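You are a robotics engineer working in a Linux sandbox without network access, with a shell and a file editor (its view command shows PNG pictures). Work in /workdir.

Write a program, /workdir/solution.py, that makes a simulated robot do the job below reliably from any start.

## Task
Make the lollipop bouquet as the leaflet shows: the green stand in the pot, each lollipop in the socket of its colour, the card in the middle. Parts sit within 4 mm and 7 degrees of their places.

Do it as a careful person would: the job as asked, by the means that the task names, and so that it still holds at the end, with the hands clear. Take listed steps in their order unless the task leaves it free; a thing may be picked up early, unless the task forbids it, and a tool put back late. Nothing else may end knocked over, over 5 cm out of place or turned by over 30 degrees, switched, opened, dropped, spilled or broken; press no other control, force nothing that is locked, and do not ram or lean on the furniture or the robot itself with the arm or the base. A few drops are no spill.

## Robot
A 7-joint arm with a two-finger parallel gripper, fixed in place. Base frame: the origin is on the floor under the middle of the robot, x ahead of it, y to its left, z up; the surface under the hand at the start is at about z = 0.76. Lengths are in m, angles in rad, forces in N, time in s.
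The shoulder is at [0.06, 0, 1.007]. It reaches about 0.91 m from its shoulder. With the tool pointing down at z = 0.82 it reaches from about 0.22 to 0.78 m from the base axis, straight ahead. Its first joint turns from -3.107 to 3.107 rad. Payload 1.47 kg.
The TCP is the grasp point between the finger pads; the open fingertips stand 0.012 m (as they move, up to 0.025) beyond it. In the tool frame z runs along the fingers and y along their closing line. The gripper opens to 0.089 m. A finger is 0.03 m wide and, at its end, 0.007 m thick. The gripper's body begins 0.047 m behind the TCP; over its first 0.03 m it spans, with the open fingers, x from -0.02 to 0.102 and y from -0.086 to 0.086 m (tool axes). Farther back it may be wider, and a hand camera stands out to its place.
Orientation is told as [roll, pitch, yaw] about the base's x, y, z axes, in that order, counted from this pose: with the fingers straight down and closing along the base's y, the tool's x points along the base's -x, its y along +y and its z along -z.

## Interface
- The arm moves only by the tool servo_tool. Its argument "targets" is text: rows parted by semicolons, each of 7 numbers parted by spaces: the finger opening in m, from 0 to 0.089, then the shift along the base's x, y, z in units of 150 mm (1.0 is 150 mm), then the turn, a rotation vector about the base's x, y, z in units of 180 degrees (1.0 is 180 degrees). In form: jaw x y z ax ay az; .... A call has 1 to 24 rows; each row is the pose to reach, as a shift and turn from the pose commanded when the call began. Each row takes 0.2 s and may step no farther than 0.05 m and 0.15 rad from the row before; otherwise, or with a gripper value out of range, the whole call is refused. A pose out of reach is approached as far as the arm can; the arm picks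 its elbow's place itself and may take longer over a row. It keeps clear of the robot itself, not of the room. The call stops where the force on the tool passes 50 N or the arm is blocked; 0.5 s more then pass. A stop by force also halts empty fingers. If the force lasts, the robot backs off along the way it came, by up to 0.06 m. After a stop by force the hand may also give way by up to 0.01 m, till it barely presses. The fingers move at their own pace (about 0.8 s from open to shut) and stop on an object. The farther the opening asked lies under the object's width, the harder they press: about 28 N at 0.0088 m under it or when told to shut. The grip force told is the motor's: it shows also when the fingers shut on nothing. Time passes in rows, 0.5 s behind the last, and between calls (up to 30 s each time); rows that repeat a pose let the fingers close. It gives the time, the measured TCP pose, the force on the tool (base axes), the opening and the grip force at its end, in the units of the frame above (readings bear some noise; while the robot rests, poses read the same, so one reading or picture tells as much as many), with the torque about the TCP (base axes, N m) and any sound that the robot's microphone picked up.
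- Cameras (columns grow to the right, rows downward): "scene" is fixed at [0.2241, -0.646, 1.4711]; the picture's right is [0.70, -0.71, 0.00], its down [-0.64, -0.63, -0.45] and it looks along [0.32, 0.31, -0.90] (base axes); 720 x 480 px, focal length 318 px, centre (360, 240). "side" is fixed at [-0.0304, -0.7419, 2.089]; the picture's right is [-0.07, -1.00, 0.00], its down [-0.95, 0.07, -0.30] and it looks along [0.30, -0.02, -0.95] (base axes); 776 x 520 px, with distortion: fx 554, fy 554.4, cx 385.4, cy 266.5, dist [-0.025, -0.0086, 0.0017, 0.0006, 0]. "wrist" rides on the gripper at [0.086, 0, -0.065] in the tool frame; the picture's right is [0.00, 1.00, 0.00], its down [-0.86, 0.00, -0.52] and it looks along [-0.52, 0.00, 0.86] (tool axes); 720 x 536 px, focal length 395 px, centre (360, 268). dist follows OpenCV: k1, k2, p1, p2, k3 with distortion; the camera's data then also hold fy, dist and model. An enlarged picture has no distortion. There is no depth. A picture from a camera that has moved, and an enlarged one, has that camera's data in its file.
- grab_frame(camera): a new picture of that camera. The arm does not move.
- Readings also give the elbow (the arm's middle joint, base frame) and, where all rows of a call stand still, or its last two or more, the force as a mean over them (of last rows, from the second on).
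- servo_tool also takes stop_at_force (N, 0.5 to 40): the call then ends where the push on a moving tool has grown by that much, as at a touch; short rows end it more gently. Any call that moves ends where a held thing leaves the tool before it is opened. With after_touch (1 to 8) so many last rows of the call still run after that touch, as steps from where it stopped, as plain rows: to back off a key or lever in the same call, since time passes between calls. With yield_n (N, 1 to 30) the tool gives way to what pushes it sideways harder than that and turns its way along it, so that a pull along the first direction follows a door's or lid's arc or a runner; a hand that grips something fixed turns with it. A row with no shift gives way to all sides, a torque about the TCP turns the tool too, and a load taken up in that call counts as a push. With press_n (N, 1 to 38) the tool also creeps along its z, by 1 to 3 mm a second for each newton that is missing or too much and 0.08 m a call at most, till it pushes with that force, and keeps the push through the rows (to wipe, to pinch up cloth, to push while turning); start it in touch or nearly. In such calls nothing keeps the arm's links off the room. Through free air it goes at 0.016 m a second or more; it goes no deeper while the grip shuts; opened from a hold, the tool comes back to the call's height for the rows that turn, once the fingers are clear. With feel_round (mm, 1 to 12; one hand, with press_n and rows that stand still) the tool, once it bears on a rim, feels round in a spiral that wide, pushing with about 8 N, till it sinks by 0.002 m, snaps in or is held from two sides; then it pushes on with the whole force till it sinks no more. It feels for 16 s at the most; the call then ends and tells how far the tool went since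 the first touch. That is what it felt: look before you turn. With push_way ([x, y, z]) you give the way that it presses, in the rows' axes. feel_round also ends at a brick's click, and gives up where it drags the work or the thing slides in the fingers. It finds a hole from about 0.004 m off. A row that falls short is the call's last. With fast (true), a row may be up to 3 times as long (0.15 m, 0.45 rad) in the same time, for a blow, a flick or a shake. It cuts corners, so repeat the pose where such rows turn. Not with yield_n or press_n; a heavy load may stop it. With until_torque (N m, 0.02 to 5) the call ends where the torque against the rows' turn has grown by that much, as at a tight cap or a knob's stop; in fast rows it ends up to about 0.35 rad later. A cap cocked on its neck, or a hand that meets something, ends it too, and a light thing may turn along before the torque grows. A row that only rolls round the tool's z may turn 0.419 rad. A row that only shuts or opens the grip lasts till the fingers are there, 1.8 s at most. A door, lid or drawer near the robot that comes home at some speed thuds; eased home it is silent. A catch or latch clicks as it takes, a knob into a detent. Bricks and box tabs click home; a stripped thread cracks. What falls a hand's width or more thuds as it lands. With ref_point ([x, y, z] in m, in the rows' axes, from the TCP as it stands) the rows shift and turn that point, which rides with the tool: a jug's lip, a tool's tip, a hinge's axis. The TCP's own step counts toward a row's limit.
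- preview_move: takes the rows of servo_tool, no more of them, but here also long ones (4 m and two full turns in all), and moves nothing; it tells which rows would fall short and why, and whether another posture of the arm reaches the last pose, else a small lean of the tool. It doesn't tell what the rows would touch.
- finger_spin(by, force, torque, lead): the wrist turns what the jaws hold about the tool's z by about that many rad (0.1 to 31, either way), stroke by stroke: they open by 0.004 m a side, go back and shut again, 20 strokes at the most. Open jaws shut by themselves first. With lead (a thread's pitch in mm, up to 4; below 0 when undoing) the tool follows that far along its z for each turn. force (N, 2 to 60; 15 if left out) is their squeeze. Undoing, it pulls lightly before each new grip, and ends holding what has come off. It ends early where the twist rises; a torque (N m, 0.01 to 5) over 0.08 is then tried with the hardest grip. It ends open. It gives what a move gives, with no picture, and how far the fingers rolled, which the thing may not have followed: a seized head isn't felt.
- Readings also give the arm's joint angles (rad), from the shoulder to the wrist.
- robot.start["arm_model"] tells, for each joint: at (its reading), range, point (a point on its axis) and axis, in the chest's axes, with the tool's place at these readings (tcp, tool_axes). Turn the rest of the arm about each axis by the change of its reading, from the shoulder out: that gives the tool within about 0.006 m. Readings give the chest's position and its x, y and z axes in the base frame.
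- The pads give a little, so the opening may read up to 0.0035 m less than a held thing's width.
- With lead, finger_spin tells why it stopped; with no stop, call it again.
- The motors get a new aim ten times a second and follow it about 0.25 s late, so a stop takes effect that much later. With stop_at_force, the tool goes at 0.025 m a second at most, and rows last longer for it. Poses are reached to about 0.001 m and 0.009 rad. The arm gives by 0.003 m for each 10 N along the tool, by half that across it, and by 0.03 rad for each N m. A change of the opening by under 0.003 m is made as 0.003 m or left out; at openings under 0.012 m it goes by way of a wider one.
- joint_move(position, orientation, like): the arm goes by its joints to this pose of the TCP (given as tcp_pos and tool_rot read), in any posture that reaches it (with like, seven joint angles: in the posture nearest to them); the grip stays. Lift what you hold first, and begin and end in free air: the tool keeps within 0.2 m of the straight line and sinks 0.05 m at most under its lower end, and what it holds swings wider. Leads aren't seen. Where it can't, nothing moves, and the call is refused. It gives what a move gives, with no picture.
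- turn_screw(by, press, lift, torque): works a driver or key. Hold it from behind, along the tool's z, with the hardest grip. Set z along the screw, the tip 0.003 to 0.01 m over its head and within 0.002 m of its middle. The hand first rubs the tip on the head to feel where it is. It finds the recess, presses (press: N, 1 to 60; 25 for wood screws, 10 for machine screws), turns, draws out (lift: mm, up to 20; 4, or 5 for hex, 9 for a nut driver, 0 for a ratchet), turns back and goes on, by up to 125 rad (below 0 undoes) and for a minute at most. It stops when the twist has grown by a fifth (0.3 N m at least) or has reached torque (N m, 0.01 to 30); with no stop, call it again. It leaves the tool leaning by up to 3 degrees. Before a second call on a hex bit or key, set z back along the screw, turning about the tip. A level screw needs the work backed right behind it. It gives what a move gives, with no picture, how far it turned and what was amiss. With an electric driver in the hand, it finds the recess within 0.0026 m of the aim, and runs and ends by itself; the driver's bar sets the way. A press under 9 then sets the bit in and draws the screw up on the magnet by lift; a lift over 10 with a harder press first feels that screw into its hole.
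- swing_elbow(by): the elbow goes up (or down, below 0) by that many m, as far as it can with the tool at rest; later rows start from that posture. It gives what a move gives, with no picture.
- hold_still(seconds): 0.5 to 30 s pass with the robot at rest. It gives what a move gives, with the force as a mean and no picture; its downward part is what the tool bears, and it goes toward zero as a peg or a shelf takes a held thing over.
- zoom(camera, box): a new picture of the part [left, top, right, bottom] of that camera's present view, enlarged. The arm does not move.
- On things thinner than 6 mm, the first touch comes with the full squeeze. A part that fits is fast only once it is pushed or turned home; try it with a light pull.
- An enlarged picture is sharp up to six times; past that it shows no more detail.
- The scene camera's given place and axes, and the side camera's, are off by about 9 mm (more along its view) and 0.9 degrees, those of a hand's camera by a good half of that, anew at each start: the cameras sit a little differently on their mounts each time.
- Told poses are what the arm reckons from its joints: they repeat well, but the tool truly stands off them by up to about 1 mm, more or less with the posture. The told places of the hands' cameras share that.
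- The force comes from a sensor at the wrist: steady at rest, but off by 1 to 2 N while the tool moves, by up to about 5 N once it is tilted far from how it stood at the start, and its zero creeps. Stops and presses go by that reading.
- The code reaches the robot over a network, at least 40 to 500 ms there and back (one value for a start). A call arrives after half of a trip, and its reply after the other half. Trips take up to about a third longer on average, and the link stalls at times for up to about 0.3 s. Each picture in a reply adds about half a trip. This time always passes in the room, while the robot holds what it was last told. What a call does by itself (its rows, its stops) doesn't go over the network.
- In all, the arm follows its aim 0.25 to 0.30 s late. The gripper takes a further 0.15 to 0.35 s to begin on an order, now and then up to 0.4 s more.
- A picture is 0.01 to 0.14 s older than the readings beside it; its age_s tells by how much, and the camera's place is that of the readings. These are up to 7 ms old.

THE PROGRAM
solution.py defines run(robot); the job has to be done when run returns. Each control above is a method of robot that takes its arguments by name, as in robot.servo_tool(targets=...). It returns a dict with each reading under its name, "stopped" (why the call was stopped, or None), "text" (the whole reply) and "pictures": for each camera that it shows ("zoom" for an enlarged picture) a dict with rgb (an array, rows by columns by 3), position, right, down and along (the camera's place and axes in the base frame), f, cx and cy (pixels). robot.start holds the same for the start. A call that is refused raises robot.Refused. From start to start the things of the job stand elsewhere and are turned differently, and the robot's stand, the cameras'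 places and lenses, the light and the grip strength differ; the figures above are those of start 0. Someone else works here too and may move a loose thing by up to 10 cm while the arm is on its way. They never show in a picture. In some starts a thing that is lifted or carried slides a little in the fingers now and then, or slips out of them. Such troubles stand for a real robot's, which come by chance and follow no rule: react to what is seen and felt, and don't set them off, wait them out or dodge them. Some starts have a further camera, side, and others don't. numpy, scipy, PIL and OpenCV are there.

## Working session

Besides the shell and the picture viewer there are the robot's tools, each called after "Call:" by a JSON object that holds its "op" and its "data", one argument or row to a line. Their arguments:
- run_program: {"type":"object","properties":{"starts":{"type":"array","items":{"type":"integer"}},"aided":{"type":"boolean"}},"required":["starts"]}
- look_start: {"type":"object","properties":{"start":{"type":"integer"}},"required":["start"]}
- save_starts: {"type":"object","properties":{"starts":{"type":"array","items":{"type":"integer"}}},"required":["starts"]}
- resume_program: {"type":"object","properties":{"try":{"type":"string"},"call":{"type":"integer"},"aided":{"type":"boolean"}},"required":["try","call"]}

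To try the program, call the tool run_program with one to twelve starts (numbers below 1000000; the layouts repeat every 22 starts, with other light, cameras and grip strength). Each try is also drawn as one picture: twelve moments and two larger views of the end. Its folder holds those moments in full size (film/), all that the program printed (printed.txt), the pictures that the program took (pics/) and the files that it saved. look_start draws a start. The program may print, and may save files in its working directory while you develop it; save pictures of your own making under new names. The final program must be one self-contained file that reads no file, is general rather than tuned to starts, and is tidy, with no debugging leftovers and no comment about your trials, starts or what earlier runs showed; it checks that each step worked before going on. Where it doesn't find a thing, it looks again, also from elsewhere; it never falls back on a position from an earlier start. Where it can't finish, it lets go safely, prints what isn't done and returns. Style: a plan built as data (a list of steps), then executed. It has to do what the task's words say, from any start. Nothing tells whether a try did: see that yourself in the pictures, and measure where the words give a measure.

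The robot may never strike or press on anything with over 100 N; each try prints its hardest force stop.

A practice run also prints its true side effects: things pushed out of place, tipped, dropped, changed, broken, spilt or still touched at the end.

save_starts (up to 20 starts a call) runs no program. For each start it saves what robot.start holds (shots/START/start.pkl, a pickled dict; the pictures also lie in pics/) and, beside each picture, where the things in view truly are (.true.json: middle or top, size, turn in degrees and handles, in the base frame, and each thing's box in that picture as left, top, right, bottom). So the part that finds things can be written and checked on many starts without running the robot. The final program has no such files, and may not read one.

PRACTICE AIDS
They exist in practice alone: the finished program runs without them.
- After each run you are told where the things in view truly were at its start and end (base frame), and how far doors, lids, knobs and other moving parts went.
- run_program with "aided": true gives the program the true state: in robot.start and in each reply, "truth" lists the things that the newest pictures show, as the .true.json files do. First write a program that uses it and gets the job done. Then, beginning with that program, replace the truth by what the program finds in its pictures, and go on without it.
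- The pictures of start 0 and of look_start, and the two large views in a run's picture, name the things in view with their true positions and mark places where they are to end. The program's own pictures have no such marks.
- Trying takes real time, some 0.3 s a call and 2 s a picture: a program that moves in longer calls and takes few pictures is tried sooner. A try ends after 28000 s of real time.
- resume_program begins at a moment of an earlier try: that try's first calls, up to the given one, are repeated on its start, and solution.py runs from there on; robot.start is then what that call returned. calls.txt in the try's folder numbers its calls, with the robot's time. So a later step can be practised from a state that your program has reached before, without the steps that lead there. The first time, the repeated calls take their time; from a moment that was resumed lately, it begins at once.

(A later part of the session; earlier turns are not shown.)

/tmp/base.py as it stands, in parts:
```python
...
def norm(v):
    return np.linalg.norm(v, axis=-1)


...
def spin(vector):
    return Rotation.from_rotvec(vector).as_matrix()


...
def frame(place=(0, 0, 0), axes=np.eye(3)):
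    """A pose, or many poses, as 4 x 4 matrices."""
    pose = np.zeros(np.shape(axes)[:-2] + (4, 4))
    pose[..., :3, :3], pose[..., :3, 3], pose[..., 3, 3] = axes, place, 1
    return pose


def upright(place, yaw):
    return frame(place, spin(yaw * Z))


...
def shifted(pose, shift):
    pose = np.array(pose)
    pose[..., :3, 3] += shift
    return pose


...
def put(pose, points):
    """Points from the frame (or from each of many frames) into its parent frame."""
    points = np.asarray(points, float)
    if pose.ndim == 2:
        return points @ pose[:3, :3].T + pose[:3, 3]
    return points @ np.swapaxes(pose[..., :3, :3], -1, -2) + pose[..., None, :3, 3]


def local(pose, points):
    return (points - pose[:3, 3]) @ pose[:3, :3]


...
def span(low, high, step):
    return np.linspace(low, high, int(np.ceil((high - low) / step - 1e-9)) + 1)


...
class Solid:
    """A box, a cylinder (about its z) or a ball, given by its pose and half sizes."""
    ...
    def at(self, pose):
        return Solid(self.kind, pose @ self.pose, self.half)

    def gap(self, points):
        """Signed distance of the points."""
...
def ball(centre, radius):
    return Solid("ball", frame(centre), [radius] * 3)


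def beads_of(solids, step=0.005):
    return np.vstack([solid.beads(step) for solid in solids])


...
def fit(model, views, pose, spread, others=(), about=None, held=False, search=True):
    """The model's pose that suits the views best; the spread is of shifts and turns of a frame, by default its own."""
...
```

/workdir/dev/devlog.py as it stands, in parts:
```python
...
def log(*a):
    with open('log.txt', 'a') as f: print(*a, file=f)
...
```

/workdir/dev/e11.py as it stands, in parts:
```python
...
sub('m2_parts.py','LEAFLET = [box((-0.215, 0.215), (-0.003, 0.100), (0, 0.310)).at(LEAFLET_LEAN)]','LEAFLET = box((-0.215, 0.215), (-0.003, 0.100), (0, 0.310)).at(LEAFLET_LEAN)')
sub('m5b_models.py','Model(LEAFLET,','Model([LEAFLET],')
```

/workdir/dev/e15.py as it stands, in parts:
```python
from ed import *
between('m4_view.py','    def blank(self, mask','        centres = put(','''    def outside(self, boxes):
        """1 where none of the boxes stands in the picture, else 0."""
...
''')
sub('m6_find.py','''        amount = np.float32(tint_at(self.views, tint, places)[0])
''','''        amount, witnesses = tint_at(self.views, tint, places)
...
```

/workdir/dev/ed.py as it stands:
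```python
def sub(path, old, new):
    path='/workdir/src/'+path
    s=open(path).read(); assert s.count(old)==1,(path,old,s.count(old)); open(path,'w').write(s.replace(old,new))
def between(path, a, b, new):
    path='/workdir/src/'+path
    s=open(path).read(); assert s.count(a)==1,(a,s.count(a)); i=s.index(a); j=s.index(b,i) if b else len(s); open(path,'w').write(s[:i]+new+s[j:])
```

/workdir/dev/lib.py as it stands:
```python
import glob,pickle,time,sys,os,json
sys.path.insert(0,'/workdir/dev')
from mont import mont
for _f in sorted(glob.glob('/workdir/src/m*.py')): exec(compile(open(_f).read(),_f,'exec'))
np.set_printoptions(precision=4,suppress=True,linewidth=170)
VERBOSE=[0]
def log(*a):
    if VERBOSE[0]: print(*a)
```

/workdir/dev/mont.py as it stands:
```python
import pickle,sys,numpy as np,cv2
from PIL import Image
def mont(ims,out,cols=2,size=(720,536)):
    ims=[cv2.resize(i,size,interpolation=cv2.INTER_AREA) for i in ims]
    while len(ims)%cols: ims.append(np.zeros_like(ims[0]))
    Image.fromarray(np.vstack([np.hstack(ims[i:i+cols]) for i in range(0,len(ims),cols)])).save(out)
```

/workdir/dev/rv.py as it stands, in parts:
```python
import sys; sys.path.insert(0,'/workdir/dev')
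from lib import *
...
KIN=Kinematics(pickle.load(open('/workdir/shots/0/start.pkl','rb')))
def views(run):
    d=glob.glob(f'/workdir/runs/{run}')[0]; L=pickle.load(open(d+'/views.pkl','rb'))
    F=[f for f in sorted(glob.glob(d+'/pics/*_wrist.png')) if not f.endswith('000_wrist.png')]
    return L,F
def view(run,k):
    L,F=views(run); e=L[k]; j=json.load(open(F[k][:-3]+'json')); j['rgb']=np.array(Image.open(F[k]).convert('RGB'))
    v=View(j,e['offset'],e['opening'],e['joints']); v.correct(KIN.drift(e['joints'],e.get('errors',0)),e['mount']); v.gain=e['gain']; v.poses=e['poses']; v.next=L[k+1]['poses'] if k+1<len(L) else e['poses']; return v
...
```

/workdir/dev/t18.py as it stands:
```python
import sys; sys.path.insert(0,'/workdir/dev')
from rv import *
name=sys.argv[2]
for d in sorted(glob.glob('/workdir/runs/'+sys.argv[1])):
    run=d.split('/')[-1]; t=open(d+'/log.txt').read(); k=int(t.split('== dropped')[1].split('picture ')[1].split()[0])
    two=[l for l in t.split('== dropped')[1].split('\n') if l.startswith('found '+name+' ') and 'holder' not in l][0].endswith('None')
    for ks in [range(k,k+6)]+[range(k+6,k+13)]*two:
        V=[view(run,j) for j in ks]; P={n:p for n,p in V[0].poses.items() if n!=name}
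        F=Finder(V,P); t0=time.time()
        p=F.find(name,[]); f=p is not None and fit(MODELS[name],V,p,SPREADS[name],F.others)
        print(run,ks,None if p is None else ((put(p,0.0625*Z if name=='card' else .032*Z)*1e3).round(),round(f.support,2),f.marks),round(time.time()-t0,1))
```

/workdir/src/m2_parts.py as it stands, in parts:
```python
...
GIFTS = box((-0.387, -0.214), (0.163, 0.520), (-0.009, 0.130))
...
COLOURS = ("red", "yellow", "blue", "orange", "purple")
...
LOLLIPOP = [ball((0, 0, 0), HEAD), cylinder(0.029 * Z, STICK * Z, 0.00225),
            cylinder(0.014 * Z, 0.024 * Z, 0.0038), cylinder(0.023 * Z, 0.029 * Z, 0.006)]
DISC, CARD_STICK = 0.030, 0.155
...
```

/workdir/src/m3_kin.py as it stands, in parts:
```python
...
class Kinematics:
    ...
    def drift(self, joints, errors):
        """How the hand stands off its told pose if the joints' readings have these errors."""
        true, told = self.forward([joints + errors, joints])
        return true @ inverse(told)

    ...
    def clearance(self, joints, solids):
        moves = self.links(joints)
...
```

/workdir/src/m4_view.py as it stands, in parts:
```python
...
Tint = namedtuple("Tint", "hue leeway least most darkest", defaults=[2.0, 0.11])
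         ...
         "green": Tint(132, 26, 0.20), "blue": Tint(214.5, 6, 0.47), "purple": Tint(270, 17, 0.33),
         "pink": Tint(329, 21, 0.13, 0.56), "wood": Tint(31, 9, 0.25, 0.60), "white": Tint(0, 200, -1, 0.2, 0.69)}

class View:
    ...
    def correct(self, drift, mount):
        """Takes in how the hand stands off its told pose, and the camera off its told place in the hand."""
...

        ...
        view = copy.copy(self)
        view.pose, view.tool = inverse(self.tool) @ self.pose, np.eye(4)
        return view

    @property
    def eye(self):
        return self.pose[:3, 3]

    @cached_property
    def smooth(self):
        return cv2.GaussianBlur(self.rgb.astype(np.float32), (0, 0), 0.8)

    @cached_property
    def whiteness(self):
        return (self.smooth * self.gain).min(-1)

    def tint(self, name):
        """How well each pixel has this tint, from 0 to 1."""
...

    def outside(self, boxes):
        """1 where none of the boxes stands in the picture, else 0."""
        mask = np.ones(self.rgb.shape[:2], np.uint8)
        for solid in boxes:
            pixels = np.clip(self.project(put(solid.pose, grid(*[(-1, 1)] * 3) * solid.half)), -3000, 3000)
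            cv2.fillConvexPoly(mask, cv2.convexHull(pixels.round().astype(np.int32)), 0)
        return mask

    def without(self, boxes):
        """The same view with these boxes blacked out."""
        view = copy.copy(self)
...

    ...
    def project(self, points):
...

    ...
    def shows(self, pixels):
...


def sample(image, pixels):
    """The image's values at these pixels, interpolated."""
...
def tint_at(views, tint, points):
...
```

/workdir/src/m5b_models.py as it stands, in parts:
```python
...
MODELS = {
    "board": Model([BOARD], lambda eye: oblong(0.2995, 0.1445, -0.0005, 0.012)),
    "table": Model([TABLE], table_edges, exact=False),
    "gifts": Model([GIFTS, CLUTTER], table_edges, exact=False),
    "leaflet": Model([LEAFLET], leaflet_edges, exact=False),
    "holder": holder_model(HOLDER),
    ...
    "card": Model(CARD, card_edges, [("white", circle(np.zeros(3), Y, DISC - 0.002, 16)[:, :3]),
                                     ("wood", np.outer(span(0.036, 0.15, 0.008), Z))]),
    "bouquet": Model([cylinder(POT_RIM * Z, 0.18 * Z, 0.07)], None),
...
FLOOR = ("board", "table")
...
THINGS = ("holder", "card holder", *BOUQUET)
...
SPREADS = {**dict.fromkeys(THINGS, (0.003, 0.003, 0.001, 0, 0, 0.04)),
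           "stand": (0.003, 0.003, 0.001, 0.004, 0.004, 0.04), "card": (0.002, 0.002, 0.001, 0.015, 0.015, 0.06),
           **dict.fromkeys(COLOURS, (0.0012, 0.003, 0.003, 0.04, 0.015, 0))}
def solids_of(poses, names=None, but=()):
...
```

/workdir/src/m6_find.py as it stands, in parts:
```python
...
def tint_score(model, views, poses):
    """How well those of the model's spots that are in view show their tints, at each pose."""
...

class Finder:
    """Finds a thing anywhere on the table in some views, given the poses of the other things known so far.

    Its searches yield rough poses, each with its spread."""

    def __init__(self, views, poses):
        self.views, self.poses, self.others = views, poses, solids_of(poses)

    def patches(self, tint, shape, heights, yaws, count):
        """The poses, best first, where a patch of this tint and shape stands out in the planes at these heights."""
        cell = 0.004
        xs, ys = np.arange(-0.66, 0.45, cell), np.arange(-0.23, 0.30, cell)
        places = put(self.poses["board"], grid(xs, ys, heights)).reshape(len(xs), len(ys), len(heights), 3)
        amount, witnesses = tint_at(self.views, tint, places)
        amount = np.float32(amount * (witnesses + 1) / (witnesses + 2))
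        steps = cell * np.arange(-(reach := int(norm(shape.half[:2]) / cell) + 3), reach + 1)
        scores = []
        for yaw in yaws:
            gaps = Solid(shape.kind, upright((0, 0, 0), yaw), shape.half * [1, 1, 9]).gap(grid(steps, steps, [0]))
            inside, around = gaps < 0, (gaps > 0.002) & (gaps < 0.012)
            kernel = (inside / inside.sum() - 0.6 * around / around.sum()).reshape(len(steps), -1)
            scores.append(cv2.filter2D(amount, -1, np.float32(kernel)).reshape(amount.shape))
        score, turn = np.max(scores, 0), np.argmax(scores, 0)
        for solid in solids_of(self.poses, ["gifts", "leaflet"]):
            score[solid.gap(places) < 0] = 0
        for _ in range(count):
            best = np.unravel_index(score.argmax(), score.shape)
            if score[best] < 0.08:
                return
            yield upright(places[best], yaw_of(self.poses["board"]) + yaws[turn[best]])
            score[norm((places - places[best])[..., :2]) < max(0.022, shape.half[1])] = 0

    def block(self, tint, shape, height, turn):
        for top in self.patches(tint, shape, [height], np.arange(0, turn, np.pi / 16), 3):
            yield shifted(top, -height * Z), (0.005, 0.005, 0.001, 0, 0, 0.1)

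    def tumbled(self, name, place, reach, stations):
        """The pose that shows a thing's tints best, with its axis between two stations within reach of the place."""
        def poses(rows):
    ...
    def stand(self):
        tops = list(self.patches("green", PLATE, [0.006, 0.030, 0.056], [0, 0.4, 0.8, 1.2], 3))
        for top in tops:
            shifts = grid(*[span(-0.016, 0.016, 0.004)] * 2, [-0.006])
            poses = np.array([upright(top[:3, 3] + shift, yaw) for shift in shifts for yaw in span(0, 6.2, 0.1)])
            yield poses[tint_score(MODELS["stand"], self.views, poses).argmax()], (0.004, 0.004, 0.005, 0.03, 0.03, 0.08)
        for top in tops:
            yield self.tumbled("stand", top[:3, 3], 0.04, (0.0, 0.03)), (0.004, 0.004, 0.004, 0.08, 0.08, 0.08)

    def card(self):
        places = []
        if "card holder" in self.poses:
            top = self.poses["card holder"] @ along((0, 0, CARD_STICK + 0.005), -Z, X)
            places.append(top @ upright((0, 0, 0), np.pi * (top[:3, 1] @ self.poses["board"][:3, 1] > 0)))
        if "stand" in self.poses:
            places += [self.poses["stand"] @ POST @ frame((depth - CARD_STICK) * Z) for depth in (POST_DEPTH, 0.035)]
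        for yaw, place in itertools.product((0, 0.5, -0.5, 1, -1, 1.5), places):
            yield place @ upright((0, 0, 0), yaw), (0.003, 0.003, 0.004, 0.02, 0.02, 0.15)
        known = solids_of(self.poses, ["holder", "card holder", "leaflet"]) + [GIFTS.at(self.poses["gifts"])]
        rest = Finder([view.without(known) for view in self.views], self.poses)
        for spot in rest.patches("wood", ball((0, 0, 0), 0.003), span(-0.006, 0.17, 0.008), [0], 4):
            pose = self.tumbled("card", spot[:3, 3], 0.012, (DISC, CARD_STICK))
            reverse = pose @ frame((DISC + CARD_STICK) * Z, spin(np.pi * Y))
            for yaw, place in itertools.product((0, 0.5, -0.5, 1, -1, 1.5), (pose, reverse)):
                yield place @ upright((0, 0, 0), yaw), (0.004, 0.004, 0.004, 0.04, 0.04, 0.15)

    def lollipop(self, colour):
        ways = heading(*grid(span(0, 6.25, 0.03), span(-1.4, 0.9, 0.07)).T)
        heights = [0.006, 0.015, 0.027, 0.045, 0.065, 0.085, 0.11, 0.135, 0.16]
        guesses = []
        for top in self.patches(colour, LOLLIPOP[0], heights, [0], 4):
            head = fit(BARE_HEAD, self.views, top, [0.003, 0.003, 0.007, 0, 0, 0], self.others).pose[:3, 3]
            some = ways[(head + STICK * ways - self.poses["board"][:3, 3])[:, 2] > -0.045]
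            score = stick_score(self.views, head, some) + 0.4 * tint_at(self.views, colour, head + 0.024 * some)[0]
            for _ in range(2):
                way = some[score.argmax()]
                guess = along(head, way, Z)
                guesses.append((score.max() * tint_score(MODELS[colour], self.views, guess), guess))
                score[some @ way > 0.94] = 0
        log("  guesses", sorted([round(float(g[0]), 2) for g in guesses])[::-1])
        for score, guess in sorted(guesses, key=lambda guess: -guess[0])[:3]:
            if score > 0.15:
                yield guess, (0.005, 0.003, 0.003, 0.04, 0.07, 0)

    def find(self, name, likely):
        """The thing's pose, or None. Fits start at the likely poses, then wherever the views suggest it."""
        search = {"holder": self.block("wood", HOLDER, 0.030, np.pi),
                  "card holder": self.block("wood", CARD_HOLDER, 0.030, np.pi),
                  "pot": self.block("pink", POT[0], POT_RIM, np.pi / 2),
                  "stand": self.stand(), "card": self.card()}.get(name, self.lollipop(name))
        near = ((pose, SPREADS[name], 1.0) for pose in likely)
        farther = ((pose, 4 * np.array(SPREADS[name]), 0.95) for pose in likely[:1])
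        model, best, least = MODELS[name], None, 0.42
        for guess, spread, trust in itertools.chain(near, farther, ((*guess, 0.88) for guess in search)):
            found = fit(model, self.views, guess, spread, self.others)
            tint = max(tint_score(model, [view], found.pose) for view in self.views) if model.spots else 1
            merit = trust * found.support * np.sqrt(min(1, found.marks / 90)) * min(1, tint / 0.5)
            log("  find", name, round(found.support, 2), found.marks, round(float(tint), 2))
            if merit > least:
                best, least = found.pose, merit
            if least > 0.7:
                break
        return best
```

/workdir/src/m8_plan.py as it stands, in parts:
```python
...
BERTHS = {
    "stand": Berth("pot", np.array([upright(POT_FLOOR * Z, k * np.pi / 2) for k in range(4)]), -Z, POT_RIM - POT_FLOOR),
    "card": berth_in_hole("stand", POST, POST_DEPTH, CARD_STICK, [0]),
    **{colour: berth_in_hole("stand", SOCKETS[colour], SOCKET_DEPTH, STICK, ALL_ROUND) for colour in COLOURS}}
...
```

```bash
cd /workdir && python3 - <<'E'
import sys; sys.path.insert(0,'/workdir/dev')
from rv import *
np.set_printoptions(precision=2,suppress=True,linewidth=200)
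for d in sorted(glob.glob('/workdir/runs/02[0-2]*')+glob.glob('/workdir/runs/018*')):
    run=d.split('/')[-1]
    try: L,F=views(run)
    except Exception as e: continue
    P=next(e['poses'] for e in L if 'card' in e['poses']); g=L[-1]['gain']
    H=[];W=[]
    for k in range(6):
        v=view(run,k); e=L[-1]; v.correct(KIN.drift(L[k]['joints'],e.get('errors',0)),e['mount'])
        hsv=cv2.cvtColor(v.smooth*g/255,cv2.COLOR_RGB2HSV)
        u=v.project(put(P['card'],np.outer(span(0.04,0.12,0.004),Z))); H.append(sample(hsv,u)[v.shows(u)])
        u=v.project(put(P['holder'],MODELS['holder'].spots[0][1])); W.append(sample(hsv,u)[v.shows(u)])
    H=np.vstack(H);W=np.vstack(W)
    print(run,'stick',np.percentile(H,[15,50,85],axis=0).T.ravel(),'holder',np.percentile(W,[15,50,85],axis=0).T.ravel()[:6])
E
```

```text
018_start23 stick [30.95 33.16 34.76  0.38  0.4   0.49  0.39  0.45  0.51] holder [29.6  31.22 32.47  0.32  0.39  0.45]
018_start25 stick [30.82 32.96 35.07  0.37  0.43  0.51  0.43  0.47  0.54] holder [30.12 31.74 32.86  0.34  0.41  0.46]
018_start28 stick [33.06 38.45 79.55  0.05  0.37  0.5   0.49  0.57  0.87] holder [29.76 31.53 32.66  0.31  0.38  0.44]
018_start3 stick [31.73 33.44 34.93  0.39  0.42  0.52  0.41  0.46  0.54] holder [30.2  31.6  32.65  0.34  0.41  0.47]
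018_start47 stick [31.64 33.02 34.81  0.37  0.41  0.52  0.45  0.49  0.56] holder [31.06 32.72 36.3   0.3   0.4   0.47]
018_start9 stick [33.25 37.02 56.42  0.06  0.4   0.48  0.41  0.53  0.93] holder [29.63 30.83 31.95  0.33  0.39  0.44]
020_start22 stick [31.53 32.85 34.34  0.27  0.42  0.51  0.43  0.48  0.65] holder [31.62 34.09 52.78  0.25  0.39  0.47]
020_start26 stick [30.64 31.84 34.24  0.38  0.42  0.52  0.43  0.49  0.55] holder [29.53 31.35 33.56  0.33  0.41  0.47]
020_start27 stick [34.67 37.08 40.52  0.37  0.4   0.48  0.44  0.49  0.52] holder [33.91 37.52 55.87  0.22  0.35  0.42]
020_start30 stick [31.57 34.01 50.26  0.1   0.42  0.52  0.45  0.51  0.89] holder [30.09 31.72 32.73  0.34  0.41  0.47]
020_start47 stick [31.79 33.13 34.45  0.39  0.41  0.53  0.45  0.49  0.54] holder [31.09 32.73 36.55  0.3   0.4   0.47]
020_start69 stick [31.28 32.82 34.64  0.37  0.42  0.51  0.41  0.47  0.51] holder [29.99 31.53 33.12  0.33  0.39  0.46]
021_start0 stick [30.48 31.55 33.96  0.29  0.41  0.51  0.43  0.48  0.69] holder [28.98 30.49 31.33  0.34  0.41  0.46]
021_start1 stick [30.55 32.86 34.54  0.38  0.41  0.5   0.43  0.51  0.56] holder [30.   31.42 32.66  0.33  0.4   0.46]
021_start2 stick [31.09 34.33 48.06  0.06  0.38  0.49  0.41  0.5   0.8 ] holder [29.35 31.32 33.    0.3   0.38  0.44]
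021_start4 stick [31.9  33.18 35.83  0.37  0.41  0.5   0.44  0.48  0.51] holder [30.93 32.36 33.72  0.34  0.4   0.46]
021_start7 stick [31.87 35.64 66.1   0.08  0.42  0.51  0.42  0.55  0.99] holder [32.15 33.34 34.36  0.34  0.4   0.45]
021_start8 stick [ 33.87  37.62 105.17   0.05   0.37   0.45   0.46   0.54   0.96] holder [30.89 32.18 33.34  0.32  0.39  0.44]
022_start0 stick [30.08 31.26 34.46  0.29  0.41  0.51  0.43  0.48  0.68] holder [28.73 30.44 31.2   0.34  0.4   0.46]
022_start10 stick [31.49 35.38 56.54  0.07  0.41  0.5   0.5   0.58  0.88] holder [29.96 31.35 32.32  0.34  0.4   0.46]
022_start11 stick [266.96 268.03 279.89   0.12   0.12   0.12   0.7    0.7    0.7 ] holder [28.47 30.67 32.06  0.3   0.38  0.45]
022_start2 stick [31.19 33.74 49.73  0.06  0.38  0.5   0.41  0.49  0.79] holder [29.   30.99 32.86  0.3   0.38  0.44]
022_start5 stick [30.72 32.49 34.38  0.35  0.4   0.48  0.42  0.48  0.51] holder [29.36 31.53 33.32  0.31  0.36  0.42]
022_start6 stick [32.22 35.1  45.58  0.1   0.4   0.49  0.46  0.55  0.83] holder [30.42 31.56 32.63  0.33  0.39  0.45]
022_start8 stick [33.12 36.87 96.88  0.05  0.38  0.49  0.46  0.55  0.95] holder [30.75 32.15 33.35  0.32  0.39  0.44]
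022_start9 stick [34.64 38.45 70.9   0.07  0.41  0.49  0.41  0.48  0.99] holder [31.79 32.79 33.82  0.33  0.39  0.44]
```

```bash
cd /workdir && grep -n "found card \|find card" runs/022_start11/log.txt | head -30; cat dev/ed.py; cat dev/lib.py | head -30; cat dev/tfind.py | head -50
```

```text
35:  find card holder 0.88 131 1.0
36:found card holder [239.7  60.2  -0.4]
48:  find card 0.37 182 0.0
49:  find card 0.36 279 0.0
50:  find card 0.67 199 0.82
51:  find card 0.41 182 0.0
52:  find card 0.44 203 0.0
53:  find card 0.56 206 0.85
54:  find card 0.39 172 0.0
55:  find card 0.4 200 0.0
56:  find card 0.49 191 0.76
57:  find card 0.42 176 0.0
58:  find card 0.44 199 0.0
59:  find card 0.47 209 0.82
60:  find card 0.43 172 0.0
61:  find card 0.41 197 0.0
62:  find card 0.47 207 0.71
63:  find card 0.41 176 0.0
64:  find card 0.41 201 0.0
65:  find card 0.44 210 0.82
66:  find card 0.46 166 0.0
67:  find card 0.44 193 0.0
68:  find card 0.42 199 0.78
69:  find card 0.35 253 0.5
70:  find card 0.41 211 0.62
71:  find card 0.32 254 0.5
72:  find card 0.4 212 0.7
73:  find card 0.34 259 0.5
74:  find card 0.41 208 0.63
75:  find card 0.3 254 0.5
def sub(path, old, new):
    path='/workdir/src/'+path
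    s=open(path).read(); assert s.count(old)==1,(path,old,s.count(old)); open(path,'w').write(s.replace(old,new))
def between(path, a, b, new):
    path='/workdir/src/'+path
    s=open(path).read(); assert s.count(a)==1,(a,s.count(a)); i=s.index(a); j=s.index(b,i) if b else len(s); open(path,'w').write(s[:i]+new+s[j:])
import glob,pickle,time,sys,os,json
sys.path.insert(0,'/workdir/dev')
from mont import mont
for _f in sorted(glob.glob('/workdir/src/m*.py')): exec(compile(open(_f).read(),_f,'exec'))
np.set_printoptions(precision=4,suppress=True,linewidth=170)
VERBOSE=[0]
def log(*a):
    if VERBOSE[0]: print(*a)
import sys; sys.path.insert(0,'/workdir/dev')
from sv import *
VERBOSE[0]=len(sys.argv)>1
W={}
for s in [int(a) for a in sys.argv[1:]] or range(12):
    d=prep(s)
    if not d: continue
    V=d['V']; B=d['B']; P={'board':B}; t=time.time(); out=[]
    f=fit(MODELS['table'],V,B,[.03,.015,0,0,0,.025]); P['table']=f.pose; L=inverse(B)@f.pose; out.append(f"table {(L[:2,3]*1e3).round()} {np.degrees(yaw_of(L)):.1f} {f.support:.2f}")
    f=fit(MODELS['leaflet'],V,P['table']@frame((.045,.173,0)),[.02,.008,0,0,0,.01]); P['leaflet']=f.pose; L=inverse(B)@f.pose; out.append(f"leaf {(L[:2,3]*1e3).round()} {np.degrees(yaw_of(L)):.1f} {f.support:.2f}")
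    for n in ('holder','card holder','pot','stand','card',*COLOURS):
        p=Finder(V,P).find(n)
        if p is None: out.append(n+' MISSING'); continue
        P[n]=p
        if n in COLOURS: e=norm(put(p,.0485*Z)-d['T'][n+' lollipop']['centre'])
        elif n in d['R']: e=norm((p-d['R'][n])[:3,3])+(n=='stand')*norm(turn_between(p[:3,:3],d['R'][n][:3,:3]))*.1
        elif n=='card': e=norm(put(p,.0625*Z)-d['T']['round greeting card']['centre']); out.append(str(np.degrees(turn_between((B@along((0,0,0),-Z,X))[:3,:3],p[:3,:3])).round(1)))
        else: e=norm(local(B,p[:3,3])-([-.19,0,0] if n=='holder' else [.241,.06,0]))
        out.append(f'{n[:3]} {e*1e3:.1f}')
    print(s,' | '.join(out),f'{time.time()-t:.1f}s'); W[s]=P
if len(sys.argv)==1: pickle.dump(W,open('/workdir/dev/worlds.pkl','wb'))
```

```bash
cd /workdir && sed -n 76,135p runs/022_start11/log.txt | cut -c1-140; rm -f pics/a.png; python3 dev/rv.py 022_start11 0 1 2 3 4 5
```

```text
  find card 0.42 212 0.55
  find card 0.32 255 0.5
  find card 0.49 199 0.69
  find card 0.37 263 0.5
  find card 0.61 93 0.56
  find card 0.46 169 0.64
  find card 0.74 101 0.61
  find card 0.42 160 0.42
  find card 0.64 90 0.61
  find card 0.5 168 0.7
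  find card 0.64 101 0.62
  find card 0.45 144 0.18
  find card 0.58 110 0.56
  find card 0.51 159 0.67
  find card 0.63 105 0.53
  find card 0.52 153 0.65
  find card 0.21 168 0.49
  find card 0.3 239 0.16
  find card 0.2 179 0.48
  find card 0.29 222 0.16
  find card 0.2 174 0.41
  find card 0.29 238 0.17
  find card 0.2 173 0.36
  find card 0.31 193 0.15
  find card 0.19 198 0.38
  find card 0.27 231 0.19
  find card 0.2 184 0.39
  find card 0.32 220 0.16
  find card 0.65 75 0.77
  find card 0.56 169 0.62
  find card 0.41 85 0.62
  find card 0.53 172 0.61
  find card 0.45 73 0.15
  find card 0.47 167 0.5
  find card 0.41 87 0.41
  find card 0.41 132 0.58
  find card 0.69 75 0.14
  find card 0.42 158 0.62
  find card 0.41 90 0.32
  find card 0.5 130 0.53
found card [277.2 210.9 -14.6]
  find red 0.4 167 0.0
  find red 0.35 177 0.0
  guesses [0.88, 0.43, 0.2, 0.16, 0.16, 0.09, 0.06, 0.04]
  find red 0.76 562 0.94
  find red 0.53 554 1.0
  find red 0.23 370 0.89
found red [-157.1   41.7   44.7]
  find yellow 0.51 188 0.0
  find yellow 0.48 219 0.0
  guesses [0.93, 0.39, 0.24, 0.22, 0.13, 0.12, 0.1, 0.1]
  find yellow 0.8 620 0.96
found yellow [-52.4 -13.1  14.9]
  find blue 0.43 158 0.0
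  find blue 0.43 155 0.0
  guesses [0.95, 0.6, 0.39, 0.29, 0.05, 0.03, 0.03, 0.02]
  find blue 0.81 421 0.97
found blue [-80.3 -26.5  14.8]
  find orange 0.29 153 0.08
  find orange 0.3 217 0.0
```

View /workdir/pics/a.png

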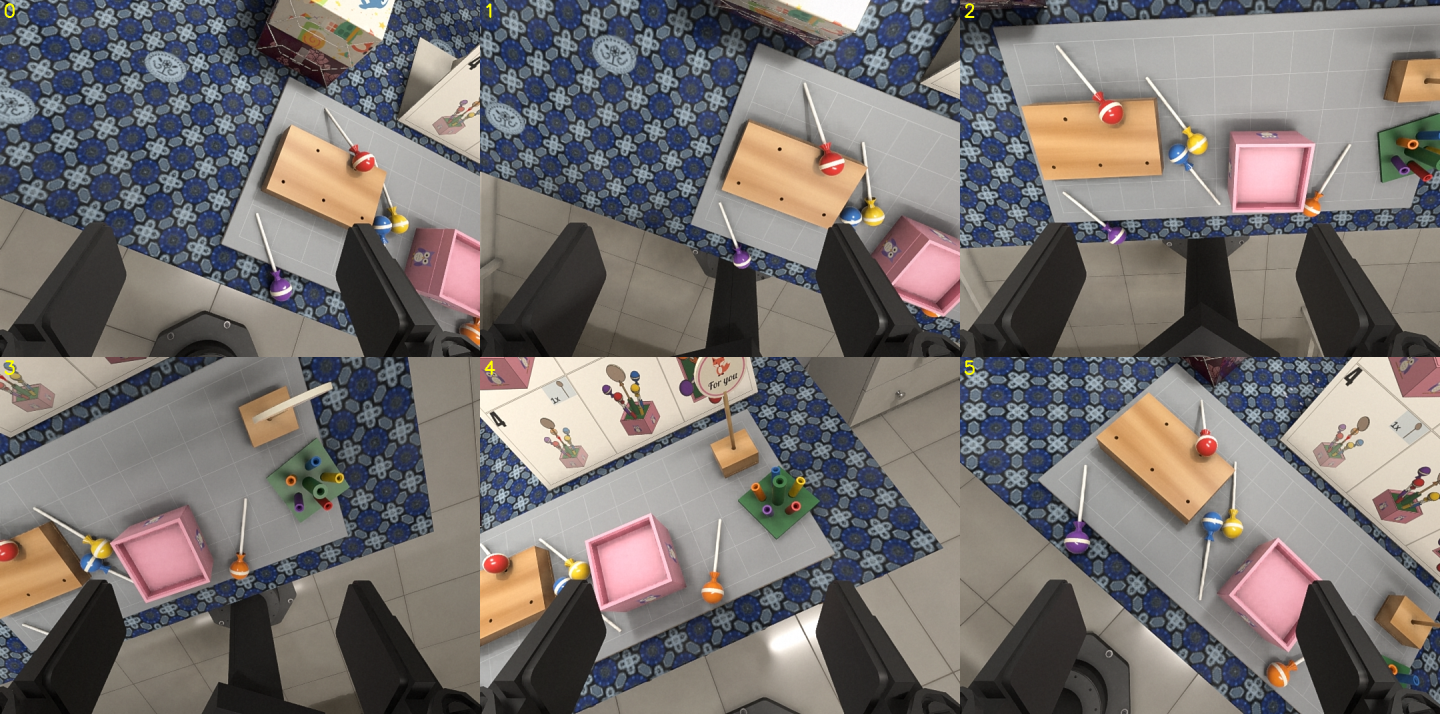

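```bash
cd /workdir/dev && cat > e16.py <<'E'
from ed import *
sub('m4_view.py','"wood": Tint(31, 9, 0.25, 0.60)','"wood": Tint(34, 12, 0.25, 0.60)')
sub('m5b_models.py','''                                     ("wood", np.outer(span(0.036, 0.15, 0.008), Z))]),''',
'''                                     ("wood", np.outer(span(0.036, 0.084, 0.006), Z)),
                                     ("wood", np.outer(span(0.090, 0.150, 0.006), Z))]),''')
sub('m6_find.py','''class Finder:
    """Finds a thing anywhere on the table in some views, given the poses of the other things known so far.

    Its searches yield rough poses, each with its spread."""
''','''# A rough pose, how far it may be off, and how likely it is beforehand.
Guess = namedtuple("Guess", "pose spread trust", defaults=[0.88])


class Finder:
    """Finds a thing anywhere on the table in some views, given the poses of the other things known so far."""
''')
sub('m6_find.py','''            yield shifted(top, -height * Z), (0.005, 0.005, 0.001, 0, 0, 0.1)''','''            yield Guess(shifted(top, -height * Z), (0.005, 0.005, 0.001, 0, 0, 0.1))''')
sub('m6_find.py','''            yield poses[tint_score(MODELS["stand"], self.views, poses).argmax()], (0.004, 0.004, 0.005, 0.03, 0.03, 0.08)
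        for top in tops:
            yield self.tumbled("stand", top[:3, 3], 0.04, (0.0, 0.03)), (0.004, 0.004, 0.004, 0.08, 0.08, 0.08)
''','''            best = tint_score(MODELS["stand"], self.views, poses).argmax()
            yield Guess(poses[best], (0.004, 0.004, 0.005, 0.03, 0.03, 0.08))
        for top in tops:
            pose = self.tumbled("stand", top[:3, 3], 0.04, (0.0, 0.03))
            yield Guess(pose, (0.004, 0.004, 0.004, 0.08, 0.08, 0.08), 0.8)
''')
between('m6_find.py','''        for yaw, place in itertools.product((0, 0.5, -0.5, 1, -1, 1.5), places):''','''    def lollipop(self, colour):''','''        turns = [upright((0, 0, 0), yaw) for yaw in (0, 0.5, -0.5, 1, -1, 1.5)]
        for turn, place in itertools.product(turns, places):
            yield Guess(place @ turn, (0.003, 0.003, 0.004, 0.02, 0.02, 0.15), 0.98)
        known = solids_of(self.poses, ["holder", "card holder", "leaflet", *COLOURS]) + [GIFTS.at(self.poses["gifts"])]
        rest = Finder([view.without(known) for view in self.views], self.poses)
        for spot in rest.patches("wood", ball((0, 0, 0), 0.003), span(-0.006, 0.17, 0.008), [0], 6):
            pose = self.tumbled("card", spot[:3, 3], 0.012, (DISC, CARD_STICK))
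            for turn, place in itertools.product(turns, (pose, pose @ frame((DISC + CARD_STICK) * Z, spin(np.pi * Y)))):
                yield Guess(place @ turn, (0.004, 0.004, 0.004, 0.04, 0.04, 0.15), 0.8)

''')
sub('m6_find.py','''                yield guess, (0.005, 0.003, 0.003, 0.04, 0.07, 0)''','''                yield Guess(guess, (0.005, 0.003, 0.003, 0.04, 0.07, 0))''')
between('m6_find.py','''        near = ((pose, SPREADS[name], 1.0) for pose in likely)''',None,'''        near = [Guess(pose, SPREADS[name], 1.0) for pose in likely]
        farther = [Guess(pose, 4 * np.array(SPREADS[name]), 0.95) for pose in likely[:1]]
        model, best, least = MODELS[name], None, 0.42
        beads, floor = beads_of(model.bulk, 0.02), solids_of(self.poses, FLOOR)
        for guess in itertools.chain(near, farther, search):
            if least > 0.8 * guess.trust:
                break
            found = fit(model, self.views, guess.pose, guess.spread, self.others)
            tint = max(tint_score(model, [view], found.pose) for view in self.views)
            merit = guess.trust * found.support * np.sqrt(min(1, found.marks / 90)) * min(1, tint / 0.5)
            log("  find", name, round(found.support, 2), found.marks, round(float(tint), 2))
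            if merit > least and clearance(found.pose, beads, floor)[0] > -0.006:
                best, least = found.pose, merit
            if least > 0.7:
                break
        return best
''')
E
python3 e16.py && cat > t23.py <<'E'
import sys; sys.path.insert(0,'/workdir/dev')
from rv import *
import re
for pat in sys.argv[1:]:
  for d in sorted(glob.glob('/workdir/runs/'+pat)):
    run=d.split('/')[-1]
    L,F=views(run); P0=next(e['poses'] for e in L if 'holder' in e['poses']); e=L[-1]; V=[]
    for k in range(6):
        v=view(run,k); v.correct(KIN.drift(L[k]['joints'],e.get('errors',0)),e['mount']); v.gain=e['gain']; V.append(v)
    P={n:P0[n] for n in ('board','table','gifts','leaflet')}; out=[]
    for n in THINGS:
        t=time.time(); g=list(P[BERTHS[n].host]@BERTHS[n].seats[:4 if n=='stand' else 1]) if n in BERTHS and BERTHS[n].host in P else []
        p=Finder(V,P).find(n,g)
        if p is None: out.append(n+' MISSING'); continue
        P[n]=p; err=max(norm(put(p,z*Z)-put(P0[n],z*Z)) for z in (0,.1)) if n in P0 else 9
        out.append(f'{n[:3]} {err*1e3:.1f}'+(f' ({time.time()-t:.0f}s)' if time.time()-t>2.5 else ''))
    print(run,' | '.join(out),flush=True)
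E
cd /workdir; (python3 dev/t23.py '022*' '021_start[147]' > /tmp/a.txt &  python3 dev/t23.py '020*' '018*' > /tmp/b.txt; wait); cat /tmp/a.txt /tmp/b.txt
```

```text
022_start0 hol 0.0 | car 0.0 | pot 0.0 | sta 0.0 (4s) | car 0.0 | red 0.0 | yel 0.0 | blu 0.0 | ora 0.0 | pur 0.0
022_start10 hol 0.0 | car 0.0 | pot 0.0 | sta 0.0 (6s) | car 0.0 (5s) | red 0.0 | yel 0.0 | blu 0.0 | ora 0.0 | pur 0.0
022_start11 hol 0.0 | car 0.0 | pot 0.0 | sta 0.0 (4s) | car 230.9 (4s) | red 0.0 | yel 0.0 | blu 0.0 | ora 0.0 | pur 0.0
022_start2 hol 0.0 | car 0.0 | pot 0.0 | sta 0.0 (4s) | car 0.0 | red 0.0 | yel 0.0 | blu 0.0 | ora 0.0 | pur 0.0
022_start5 hol 0.0 | car 0.0 | pot 0.0 | sta 0.0 (6s) | car 0.0 | red 0.0 | yel 0.0 | blu 0.0 | ora 0.0 | pur 0.0
022_start6 hol 0.0 | car 0.0 | pot 0.0 | sta 0.0 (5s) | car 0.0 | red 0.0 | yel 0.0 | blu 0.1 | ora 0.0 | pur 0.0
022_start8 hol 0.0 | car 0.0 | pot 0.0 | sta 0.0 (4s) | car 0.0 | red 0.0 | yel 0.0 | blu 0.0 | ora 0.0 | pur 0.0
022_start9 hol 0.0 | car 0.0 | pot 0.0 | sta 0.0 (5s) | car 0.0 | red 0.0 | yel 0.0 | blu 0.0 | ora 0.0 | pur 0.0
021_start1 hol 0.0 | car 0.0 | pot 0.0 | sta 0.0 (5s) | car 0.0 | red 0.0 | yel 0.0 | blu 0.0 | ora 0.0 | pur 0.0
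021_start4 hol 0.0 | car 0.0 | pot 0.0 | sta 0.0 (5s) | car 0.0 | red 0.0 | yel 0.0 | blu 9000.0 | ora 0.0 | pur 0.0
021_start7 hol 0.0 | car 0.0 | pot 0.0 | sta 0.0 (4s) | car 0.0 | red 0.0 | yel 0.0 | blu 0.0 | ora 0.0 | pur 0.0
020_start22 hol 0.0 | car 0.0 | pot 0.0 | sta 0.0 (4s) | car 0.0 | red 0.0 | yel 0.0 | blu 0.0 | ora 0.0 | pur 0.0
020_start26 hol 0.0 | car 0.0 | pot 0.0 | sta 0.0 (6s) | car 0.0 | red 0.0 | yel 0.0 | blu 9000.0 | ora 0.0 | pur 0.0
020_start27 hol 0.0 | car 0.0 | pot 0.0 | sta 0.0 (5s) | car 0.0 | red 0.0 | yellow MISSING | blu 0.0 | ora 0.0 | pur 0.0
020_start30 hol 0.0 | car 0.0 | pot 0.0 | sta 0.0 (7s) | car 0.0 (4s) | red 0.0 | yel 0.0 | blue MISSING | ora 0.0 | pur 0.0
020_start47 hol 0.0 | car 0.0 | pot 0.0 | sta 0.0 (8s) | car 0.0 (4s) | red 0.0 | yel 0.0 | blu 0.0 | ora 0.0 | pur 0.0
020_start69 hol 0.0 | car 0.0 | pot 0.0 | sta 0.0 (8s) | car 0.0 | red 0.0 | yel 0.0 | blu 0.0 | ora 0.0 | pur 0.0
018_start23 hol 0.0 | car 0.0 | pot 0.0 | sta 0.0 (4s) | car 0.0 | red 0.0 | yel 0.0 | blue MISSING | ora 0.0 | pur 0.0
018_start25 hol 0.0 | car 0.0 | pot 0.0 | sta 0.0 (5s) | car 0.0 | red 0.0 | yel 0.0 | blu 0.0 | ora 0.0 | pur 0.0
018_start28 hol 0.0 | car 0.0 | pot 0.0 | sta 0.0 (8s) | car 0.0 | red 0.0 | yel 0.0 | blu 0.0 | orange MISSING | pur 0.1
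018_start3 hol 0.0 | car 0.0 | pot 0.0 | sta 0.0 (8s) | car 0.0 | red 0.0 | yel 0.0 | blu 0.0 | ora 0.0 | pur 0.0
018_start47 hol 0.0 | car 0.0 | pot 0.0 | sta 0.0 (7s) | car 0.0 | red 0.0 | yel 0.0 | blu 0.0 | ora 0.0 | pur 0.0
018_start9 hol 0.0 | car 0.0 | pot 0.0 | sta 0.0 (3s) | car 0.0 | red 0.0 | yel 0.0 | blu 0.0 | ora 0.0 | pur 0.0
```

```bash
cd /workdir && for r in 020_start27 020_start30 018_start23 018_start28; do echo $r; grep -m12 "^found" runs/$r/log.txt | tr '\n' ';'; echo; done; python3 dev/t18.py '022*' card; python3 dev/t18.py '021*' card
```

```text
020_start27
found holder [-190.    -0.1   -0.3];found card holder [239.6  59.7   0.5];found pot [ 27.9 -69.   -0. ];found stand [230.4 -85.9   0.7];found card [241.2  62.2 161. ];found red [-292.7  -38.    14.9];found yellow None;found blue [-313.6  110.     5.9];found orange [-104.6  -95.4   14.9];found purple [-260.2   80.2   14.2];found yellow [-296.9  -87.9   14.6];found holder [-190.    -0.    -0.3];
020_start30
found holder [-190.3   -0.2    0.9];found card holder [240.3  60.3  -2.6];found pot [-17.1  32.6  -2.5];found stand [179.6 -50.7  -4.2];found card [247.1  63.1 157.8];found red [-294.7  128.7   12.9];found yellow [-320.4   70.2    3.9];found blue None;found orange [ -41.7 -161.5    3.2];found purple [-168.5  125.    15.1];found blue [85.4 21.5  4.3];found yellow [-320.1   69.4    1. ];
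018_start23
found holder [-190.1   -0.1   -0.3];found card holder [239.6  60.    0.3];found pot [18.8  2.9  0.1];found stand [248.7 -78.9   0.6];found card [241.3  62.  161.1];found red [-252.4  -76.6   14.5];found yellow [ 78.1 -54.7  15. ];found blue [-96.6 -69.6  14.8];found orange [ -16.7 -162.     6. ];found purple [-236.5   76.7   14.6];found holder [-190.1   -0.2   -0.2];found card holder [239.5  59.8   0.5];
018_start28
found holder [-189.9    0.1    0.2];found card holder [239.6  59.7  -0. ];found pot [-25.   -2.9  -0.3];found stand [207.5 -73.9  -0.3];found card [241.9  62.4 161.1];found red [-42.4 -97.5  15.5];found yellow [-367.1  163.3    6.7];found blue [-149.2  -67.7   14.2];found orange [ 50.4 -57.9  15.2];found purple [105.4 -52.9  15.7];found pot [-23.8  -2.4   1.5];found stand [-24.7  -2.3  51.3];
022_start0 range(67, 73) (array([ 355., -717.,  785.]), np.float32(0.69), 462) 18.0
022_start10 range(36, 42) (array([ 189., -967.,  761.]), np.float32(0.92), 74) 9.0
022_start11 range(42, 48) (array([ 366., -705.,  784.]), np.float32(0.74), 427) 16.3
022_start2 range(30, 36) (array([ 300., -751.,  801.]), np.float32(0.77), 442) 20.3
022_start5 range(30, 36) (array([ 158., -869.,  774.]), np.float32(0.81), 316) 4.9
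022_start6 range(30, 36) (array([ 355., -785.,  786.]), np.float32(0.65), 282) 17.0
022_start8 range(30, 36) (array([ 238., -702.,  867.]), np.float32(0.77), 217) 1.0
022_start9 range(30, 36) (array([717., 123., 775.]), np.float32(0.73), 409) 17.7
022_start9 range(36, 43) (array([717., 124., 774.]), np.float32(0.77), 422) 18.6
021_start0 range(17, 23) (array([ 331., -839.,  771.]), np.float32(0.8), 197) 6.4
021_start0 range(23, 30) (array([ 332., -841.,  771.]), np.float32(0.82), 281) 4.5
021_start1 range(17, 23) (array([ 292., -784.,  792.]), np.float32(0.77), 408) 16.7
021_start2 range(17, 23) (array([ 324., -745.,  796.]), np.float32(0.75), 445) 17.7
021_start2 range(23, 30) (array([ 324., -745.,  796.]), np.float32(0.73), 392) 14.9
021_start4 range(24, 30) (array([ 322., -856.,  766.]), np.float32(0.87), 221) 4.7
021_start7 range(39, 45) (array([ 166., -778.,  867.]), np.float32(0.81), 210) 0.6
021_start8 range(17, 23) (array([ 291., -752.,  822.]), np.float32(0.61), 170) 16.0
021_start8 range(23, 30) (array([ 305., -774.,  785.]), np.float32(0.83), 221) 4.9
```

```bash
cd /workdir && rm -f pics/a.png; cat > dev/t24.py <<'E'
import sys; sys.path.insert(0,'/workdir/dev')
from rv import *
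VERBOSE[0]=1
ims=[]
for run,n in [a.split(':') for a in sys.argv[1:]]:
    L,F=views(run); P0=next(e['poses'] for e in L if n in e['poses']); e=L[-1]; V=[]
    for k in range(6):
        v=view(run,k); v.correct(KIN.drift(L[k]['joints'],e.get('errors',0)),e['mount']); v.gain=e['gain']; V.append(v)
    P={m:p for m,p in P0.items() if m!=n and (m not in THINGS or THINGS.index(m)<THINGS.index(n))}
    F=Finder(V,P); print(run,n,'true',P0[n][:3,3])
    print([p[:3,3].round(3) for p in F.patches(n, LOLLIPOP[0], [0.006, 0.015, 0.027, 0.045, 0.065, 0.085, 0.11, 0.135, 0.16], [0], 4)])
    print(F.find(n,[]) is not None, fit(MODELS[n],V,P0[n],SPREADS[n],F.others)[2:], [round(float(tint_score(MODELS[n],[v],P0[n])),2) for v in V])
    for v in V:
        u=v.project(P0[n][:3,3]).round().astype(int); im=np.pad(v.rgb,((400,400),(400,400),(0,0))); u=np.clip(u,-280,[900,800])+400
        ims.append(im[u[1]-110:u[1]+110,u[0]-110:u[0]+110])
mont(ims,'/workdir/pics/a.png',6,(300,300))
E
python3 dev/t24.py 018_start23:blue 018_start28:orange 020_start27:yellow 020_start30:blue
```

```text
018_start23 blue true [ 0.3921 -0.4368  0.785 ]
[array([ 0.46 , -0.889,  0.797]), array([ 0.391, -0.437,  0.785]), array([ 0.397, -0.827,  0.855]), array([ 0.375, -0.805,  0.88 ])]
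  guesses [0.88, 0.62, 0.58, 0.49, 0.47, 0.31, 0.29, 0.28]
  find blue 0.0 1 1.0
  find blue 0.0 1 1.0
  find blue 0.41 42 0.83
False (np.float32(0.8142165), 349) [0.0, 0.64, 0.66, 0.0, 0.0, 0.61]
018_start28 orange true [ 0.3351 -0.5022  0.7841]
[array([ 0.454, -0.739,  0.879]), array([ 0.334, -0.503,  0.784]), array([ 0.477, -0.755,  0.854]), array([ 0.43 , -0.718,  0.904])]
  guesses [0.67, 0.56, 0.54, 0.49, 0.49, 0.31, 0.28, 0.21]
  find orange 0.52 38 0.84
  find orange 0.6 32 0.8
  find orange 0.4 70 1.0
False (np.float32(0.7570885), 508) [0.57, 0.0, 0.94, 0.61, 0.59, 0.53]
020_start27 yellow true [ 0.4698 -0.3312  0.7842]
[array([ 0.312, -0.897,  0.815]), array([ 0.297, -0.877,  0.835]), array([ 0.283, -0.857,  0.855]), array([ 0.266, -0.835,  0.88 ])]
  guesses [0.43, 0.4, 0.39, 0.36, 0.34, 0.34, 0.27, 0.26]
  find yellow 0.63 27 0.71
  find yellow 0.51 32 0.73
  find yellow 0.43 68 0.55
False (np.float32(0.8906606), 357) [0.6, 0.49, 0.0, 0.0, 0.0, 0.0]
020_start30 blue true [ 0.3205 -0.5671  0.7747]
[array([ 0.363, -0.756,  0.88 ]), array([ 0.383, -0.776,  0.855]), array([ 0.319, -0.569,  0.785]), array([ 0.335, -0.733,  0.905])]
  guesses [0.59, 0.57, 0.5, 0.45, 0.4, 0.21, 0.19, 0.15]
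  find blue 0.49 33 0.83
  find blue 0.58 32 0.79
  find blue 0.49 69 0.81
False (np.float32(0.5616944), 372) [0.05, 0.0, 0.46, 0.55, 0.71, 0.43]
```

```bash
cd /workdir/dev && cat > e17.py <<'E'
from ed import *
between('m4_view.py','''    def outside(self, boxes):''','''    @cached_property
    def unblocked''','''    def outside(self, solids):
        """1 where none of the boxes round these solids stands in the picture, else 0."""
        mask = np.ones(self.rgb.shape[:2], np.uint8)
        for solid in solids:
            seen = local(self.pose, Solid("box", solid.pose, solid.half).beads(0.08)[:, :3])
            pixels = self.pixels(seen[seen[:, 2] > 0.01])
            if len(pixels):
                cv2.fillConvexPoly(mask, cv2.convexHull(pixels.round().astype(np.int32)), 0)
        return mask

    def without(self, solids):
        """The same view, blind where these solids stand."""
        view = copy.copy(self)
        view.smooth, view.unblocked = self.smooth, self.unblocked * cv2.erode(self.outside(solids), np.ones((9, 9)))
        return view

''')
sub('m6_find.py','''    def patches(self, tint, shape, heights, yaws, count):
        """The poses, best first, where a patch of this tint and shape stands out in the planes at these heights."""
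''','''    def patches(self, tint, shape, heights, yaws, count, alike=()):
        """The poses, best first, where a patch of this tint and shape stands out in the planes at these heights.

        Leaflet, gifts and the things named as alike are left out of account."""
''')
sub('m6_find.py','''        amount, witnesses = tint_at(self.views, tint, places)
''','''        known = solids_of(self.poses, ["gifts", "leaflet", *alike])
        amount, witnesses = tint_at([view.without(known) for view in self.views], tint, places)
''')
sub('m6_find.py','''        for solid in solids_of(self.poses, ["gifts", "leaflet"]):
            score[solid.gap(places) < 0] = 0
''','')
between('m6_find.py','''        known = solids_of(self.poses, ["holder", "card holder", "leaflet", *COLOURS])''','''            pose = self.tumbled("card"''','''        alike = "holder", "card holder", *COLOURS
        for spot in self.patches("wood", ball((0, 0, 0), 0.003), span(-0.006, 0.17, 0.008), [0], 6, alike):
''')
E
python3 e17.py; cd /workdir; (python3 dev/t23.py '022*' '021_start[147]' > /tmp/a.txt &  python3 dev/t23.py '020*' '018*' > /tmp/b.txt; wait); cat /tmp/a.txt /tmp/b.txt | sed 's/ 0\.0//g'
```

```text
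022_start0 hol | car | pot | sta (5s) | car | red | yel | blu | ora | pur
022_start10 hol | car | pot | sta (7s) | car (5s) | red | yel | blu | ora | pur (3s)
022_start11 hol | car | pot | sta (4s) | car 230.9 (4s) | red | yel | blu | ora | pur
022_start2 hol | car | pot | sta (4s) | car | red | yel | blu | ora | pur
022_start5 hol | car | pot | sta (6s) | car | red | yel | blu | ora | pur
022_start6 hol | car | pot | sta (5s) | car | red | yel | blu 0.1 | ora | pur
022_start8 hol | car | pot | sta (5s) | car | red | yel | blu | ora | pur
022_start9 hol | car | pot | sta (5s) | car | red | yel | blu | ora | pur
021_start1 hol | car | pot | sta (6s) | car | red | yel | blu | ora | pur
021_start4 hol | car | pot | sta (5s) | car | red | yel | blu 9000.0 | ora | pur
021_start7 hol | car | pot | sta (4s) | car | red | yel | blu | ora | pur
020_start22 hol | car | pot | sta (5s) | car | red | yel | blu | ora | pur
020_start26 hol | car | pot | sta (7s) | car | red | yel | blu 9000.0 | ora | pur
020_start27 hol | car | pot | sta (6s) | car | red | yel 9000.0 | blu | ora | pur
020_start30 hol | car | pot | sta (9s) | car (5s) | red | yel | blue MISSING | ora | pur
020_start47 hol | car | pot | sta (10s) | car (4s) | red | yel | blu | ora | pur
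020_start69 hol | car | pot | sta (9s) | car | red | yel | blu | ora | pur
018_start23 hol | car | pot | sta (4s) | car | red | yel | blu | ora | pur
018_start25 hol | car | pot | sta (5s) | car | red | yel | blu | ora | pur
018_start28 hol | car | pot | sta (9s) | car | red | yel 24.6 | blu | ora | pur 0.1
018_start3 hol | car | pot | sta (8s) | car | red | yel | blu | ora | pur
018_start47 hol | car | pot | sta (7s) | car | red | yel | blu | ora | pur
018_start9 hol | car | pot | sta (3s) | car | red | yel | blu | ora | pur
```

```bash
cd /workdir && (python3 dev/t18.py '022*' card > /tmp/a.txt & python3 dev/t18.py '021*' card > /tmp/b.txt; wait); cat /tmp/a.txt /tmp/b.txt
```

```text
022_start0 range(67, 73) (array([ 355., -717.,  785.]), np.float32(0.69), 462) 20.2
022_start10 range(36, 42) (array([ 189., -967.,  761.]), np.float32(0.92), 74) 8.9
022_start11 range(42, 48) (array([ 366., -705.,  784.]), np.float32(0.74), 427) 18.4
022_start2 range(30, 36) (array([ 300., -751.,  801.]), np.float32(0.77), 442) 16.9
022_start5 range(30, 36) (array([ 158., -869.,  774.]), np.float32(0.81), 316) 4.4
022_start6 range(30, 36) (array([ 355., -785.,  786.]), np.float32(0.65), 282) 17.4
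022_start8 range(30, 36) (array([ 238., -702.,  867.]), np.float32(0.77), 217) 0.9
022_start9 range(30, 36) (array([717., 123., 775.]), np.float32(0.73), 409) 17.4
022_start9 range(36, 43) (array([717., 124., 774.]), np.float32(0.77), 422) 18.6
021_start0 range(17, 23) (array([ 331., -839.,  771.]), np.float32(0.8), 197) 9.3
021_start0 range(23, 30) (array([ 332., -841.,  771.]), np.float32(0.82), 281) 5.0
021_start1 range(17, 23) (array([ 292., -784.,  792.]), np.float32(0.77), 408) 17.9
021_start2 range(17, 23) (array([ 324., -745.,  796.]), np.float32(0.75), 445) 18.8
021_start2 range(23, 30) (array([ 324., -745.,  796.]), np.float32(0.73), 392) 14.6
021_start4 range(24, 30) (array([ 322., -856.,  766.]), np.float32(0.87), 221) 3.7
021_start7 range(39, 45) (array([ 166., -778.,  867.]), np.float32(0.81), 210) 0.5
021_start8 range(17, 23) (array([ 291., -752.,  822.]), np.float32(0.61), 170) 14.4
021_start8 range(23, 30) (array([ 305., -774.,  785.]), np.float32(0.83), 221) 3.8
```

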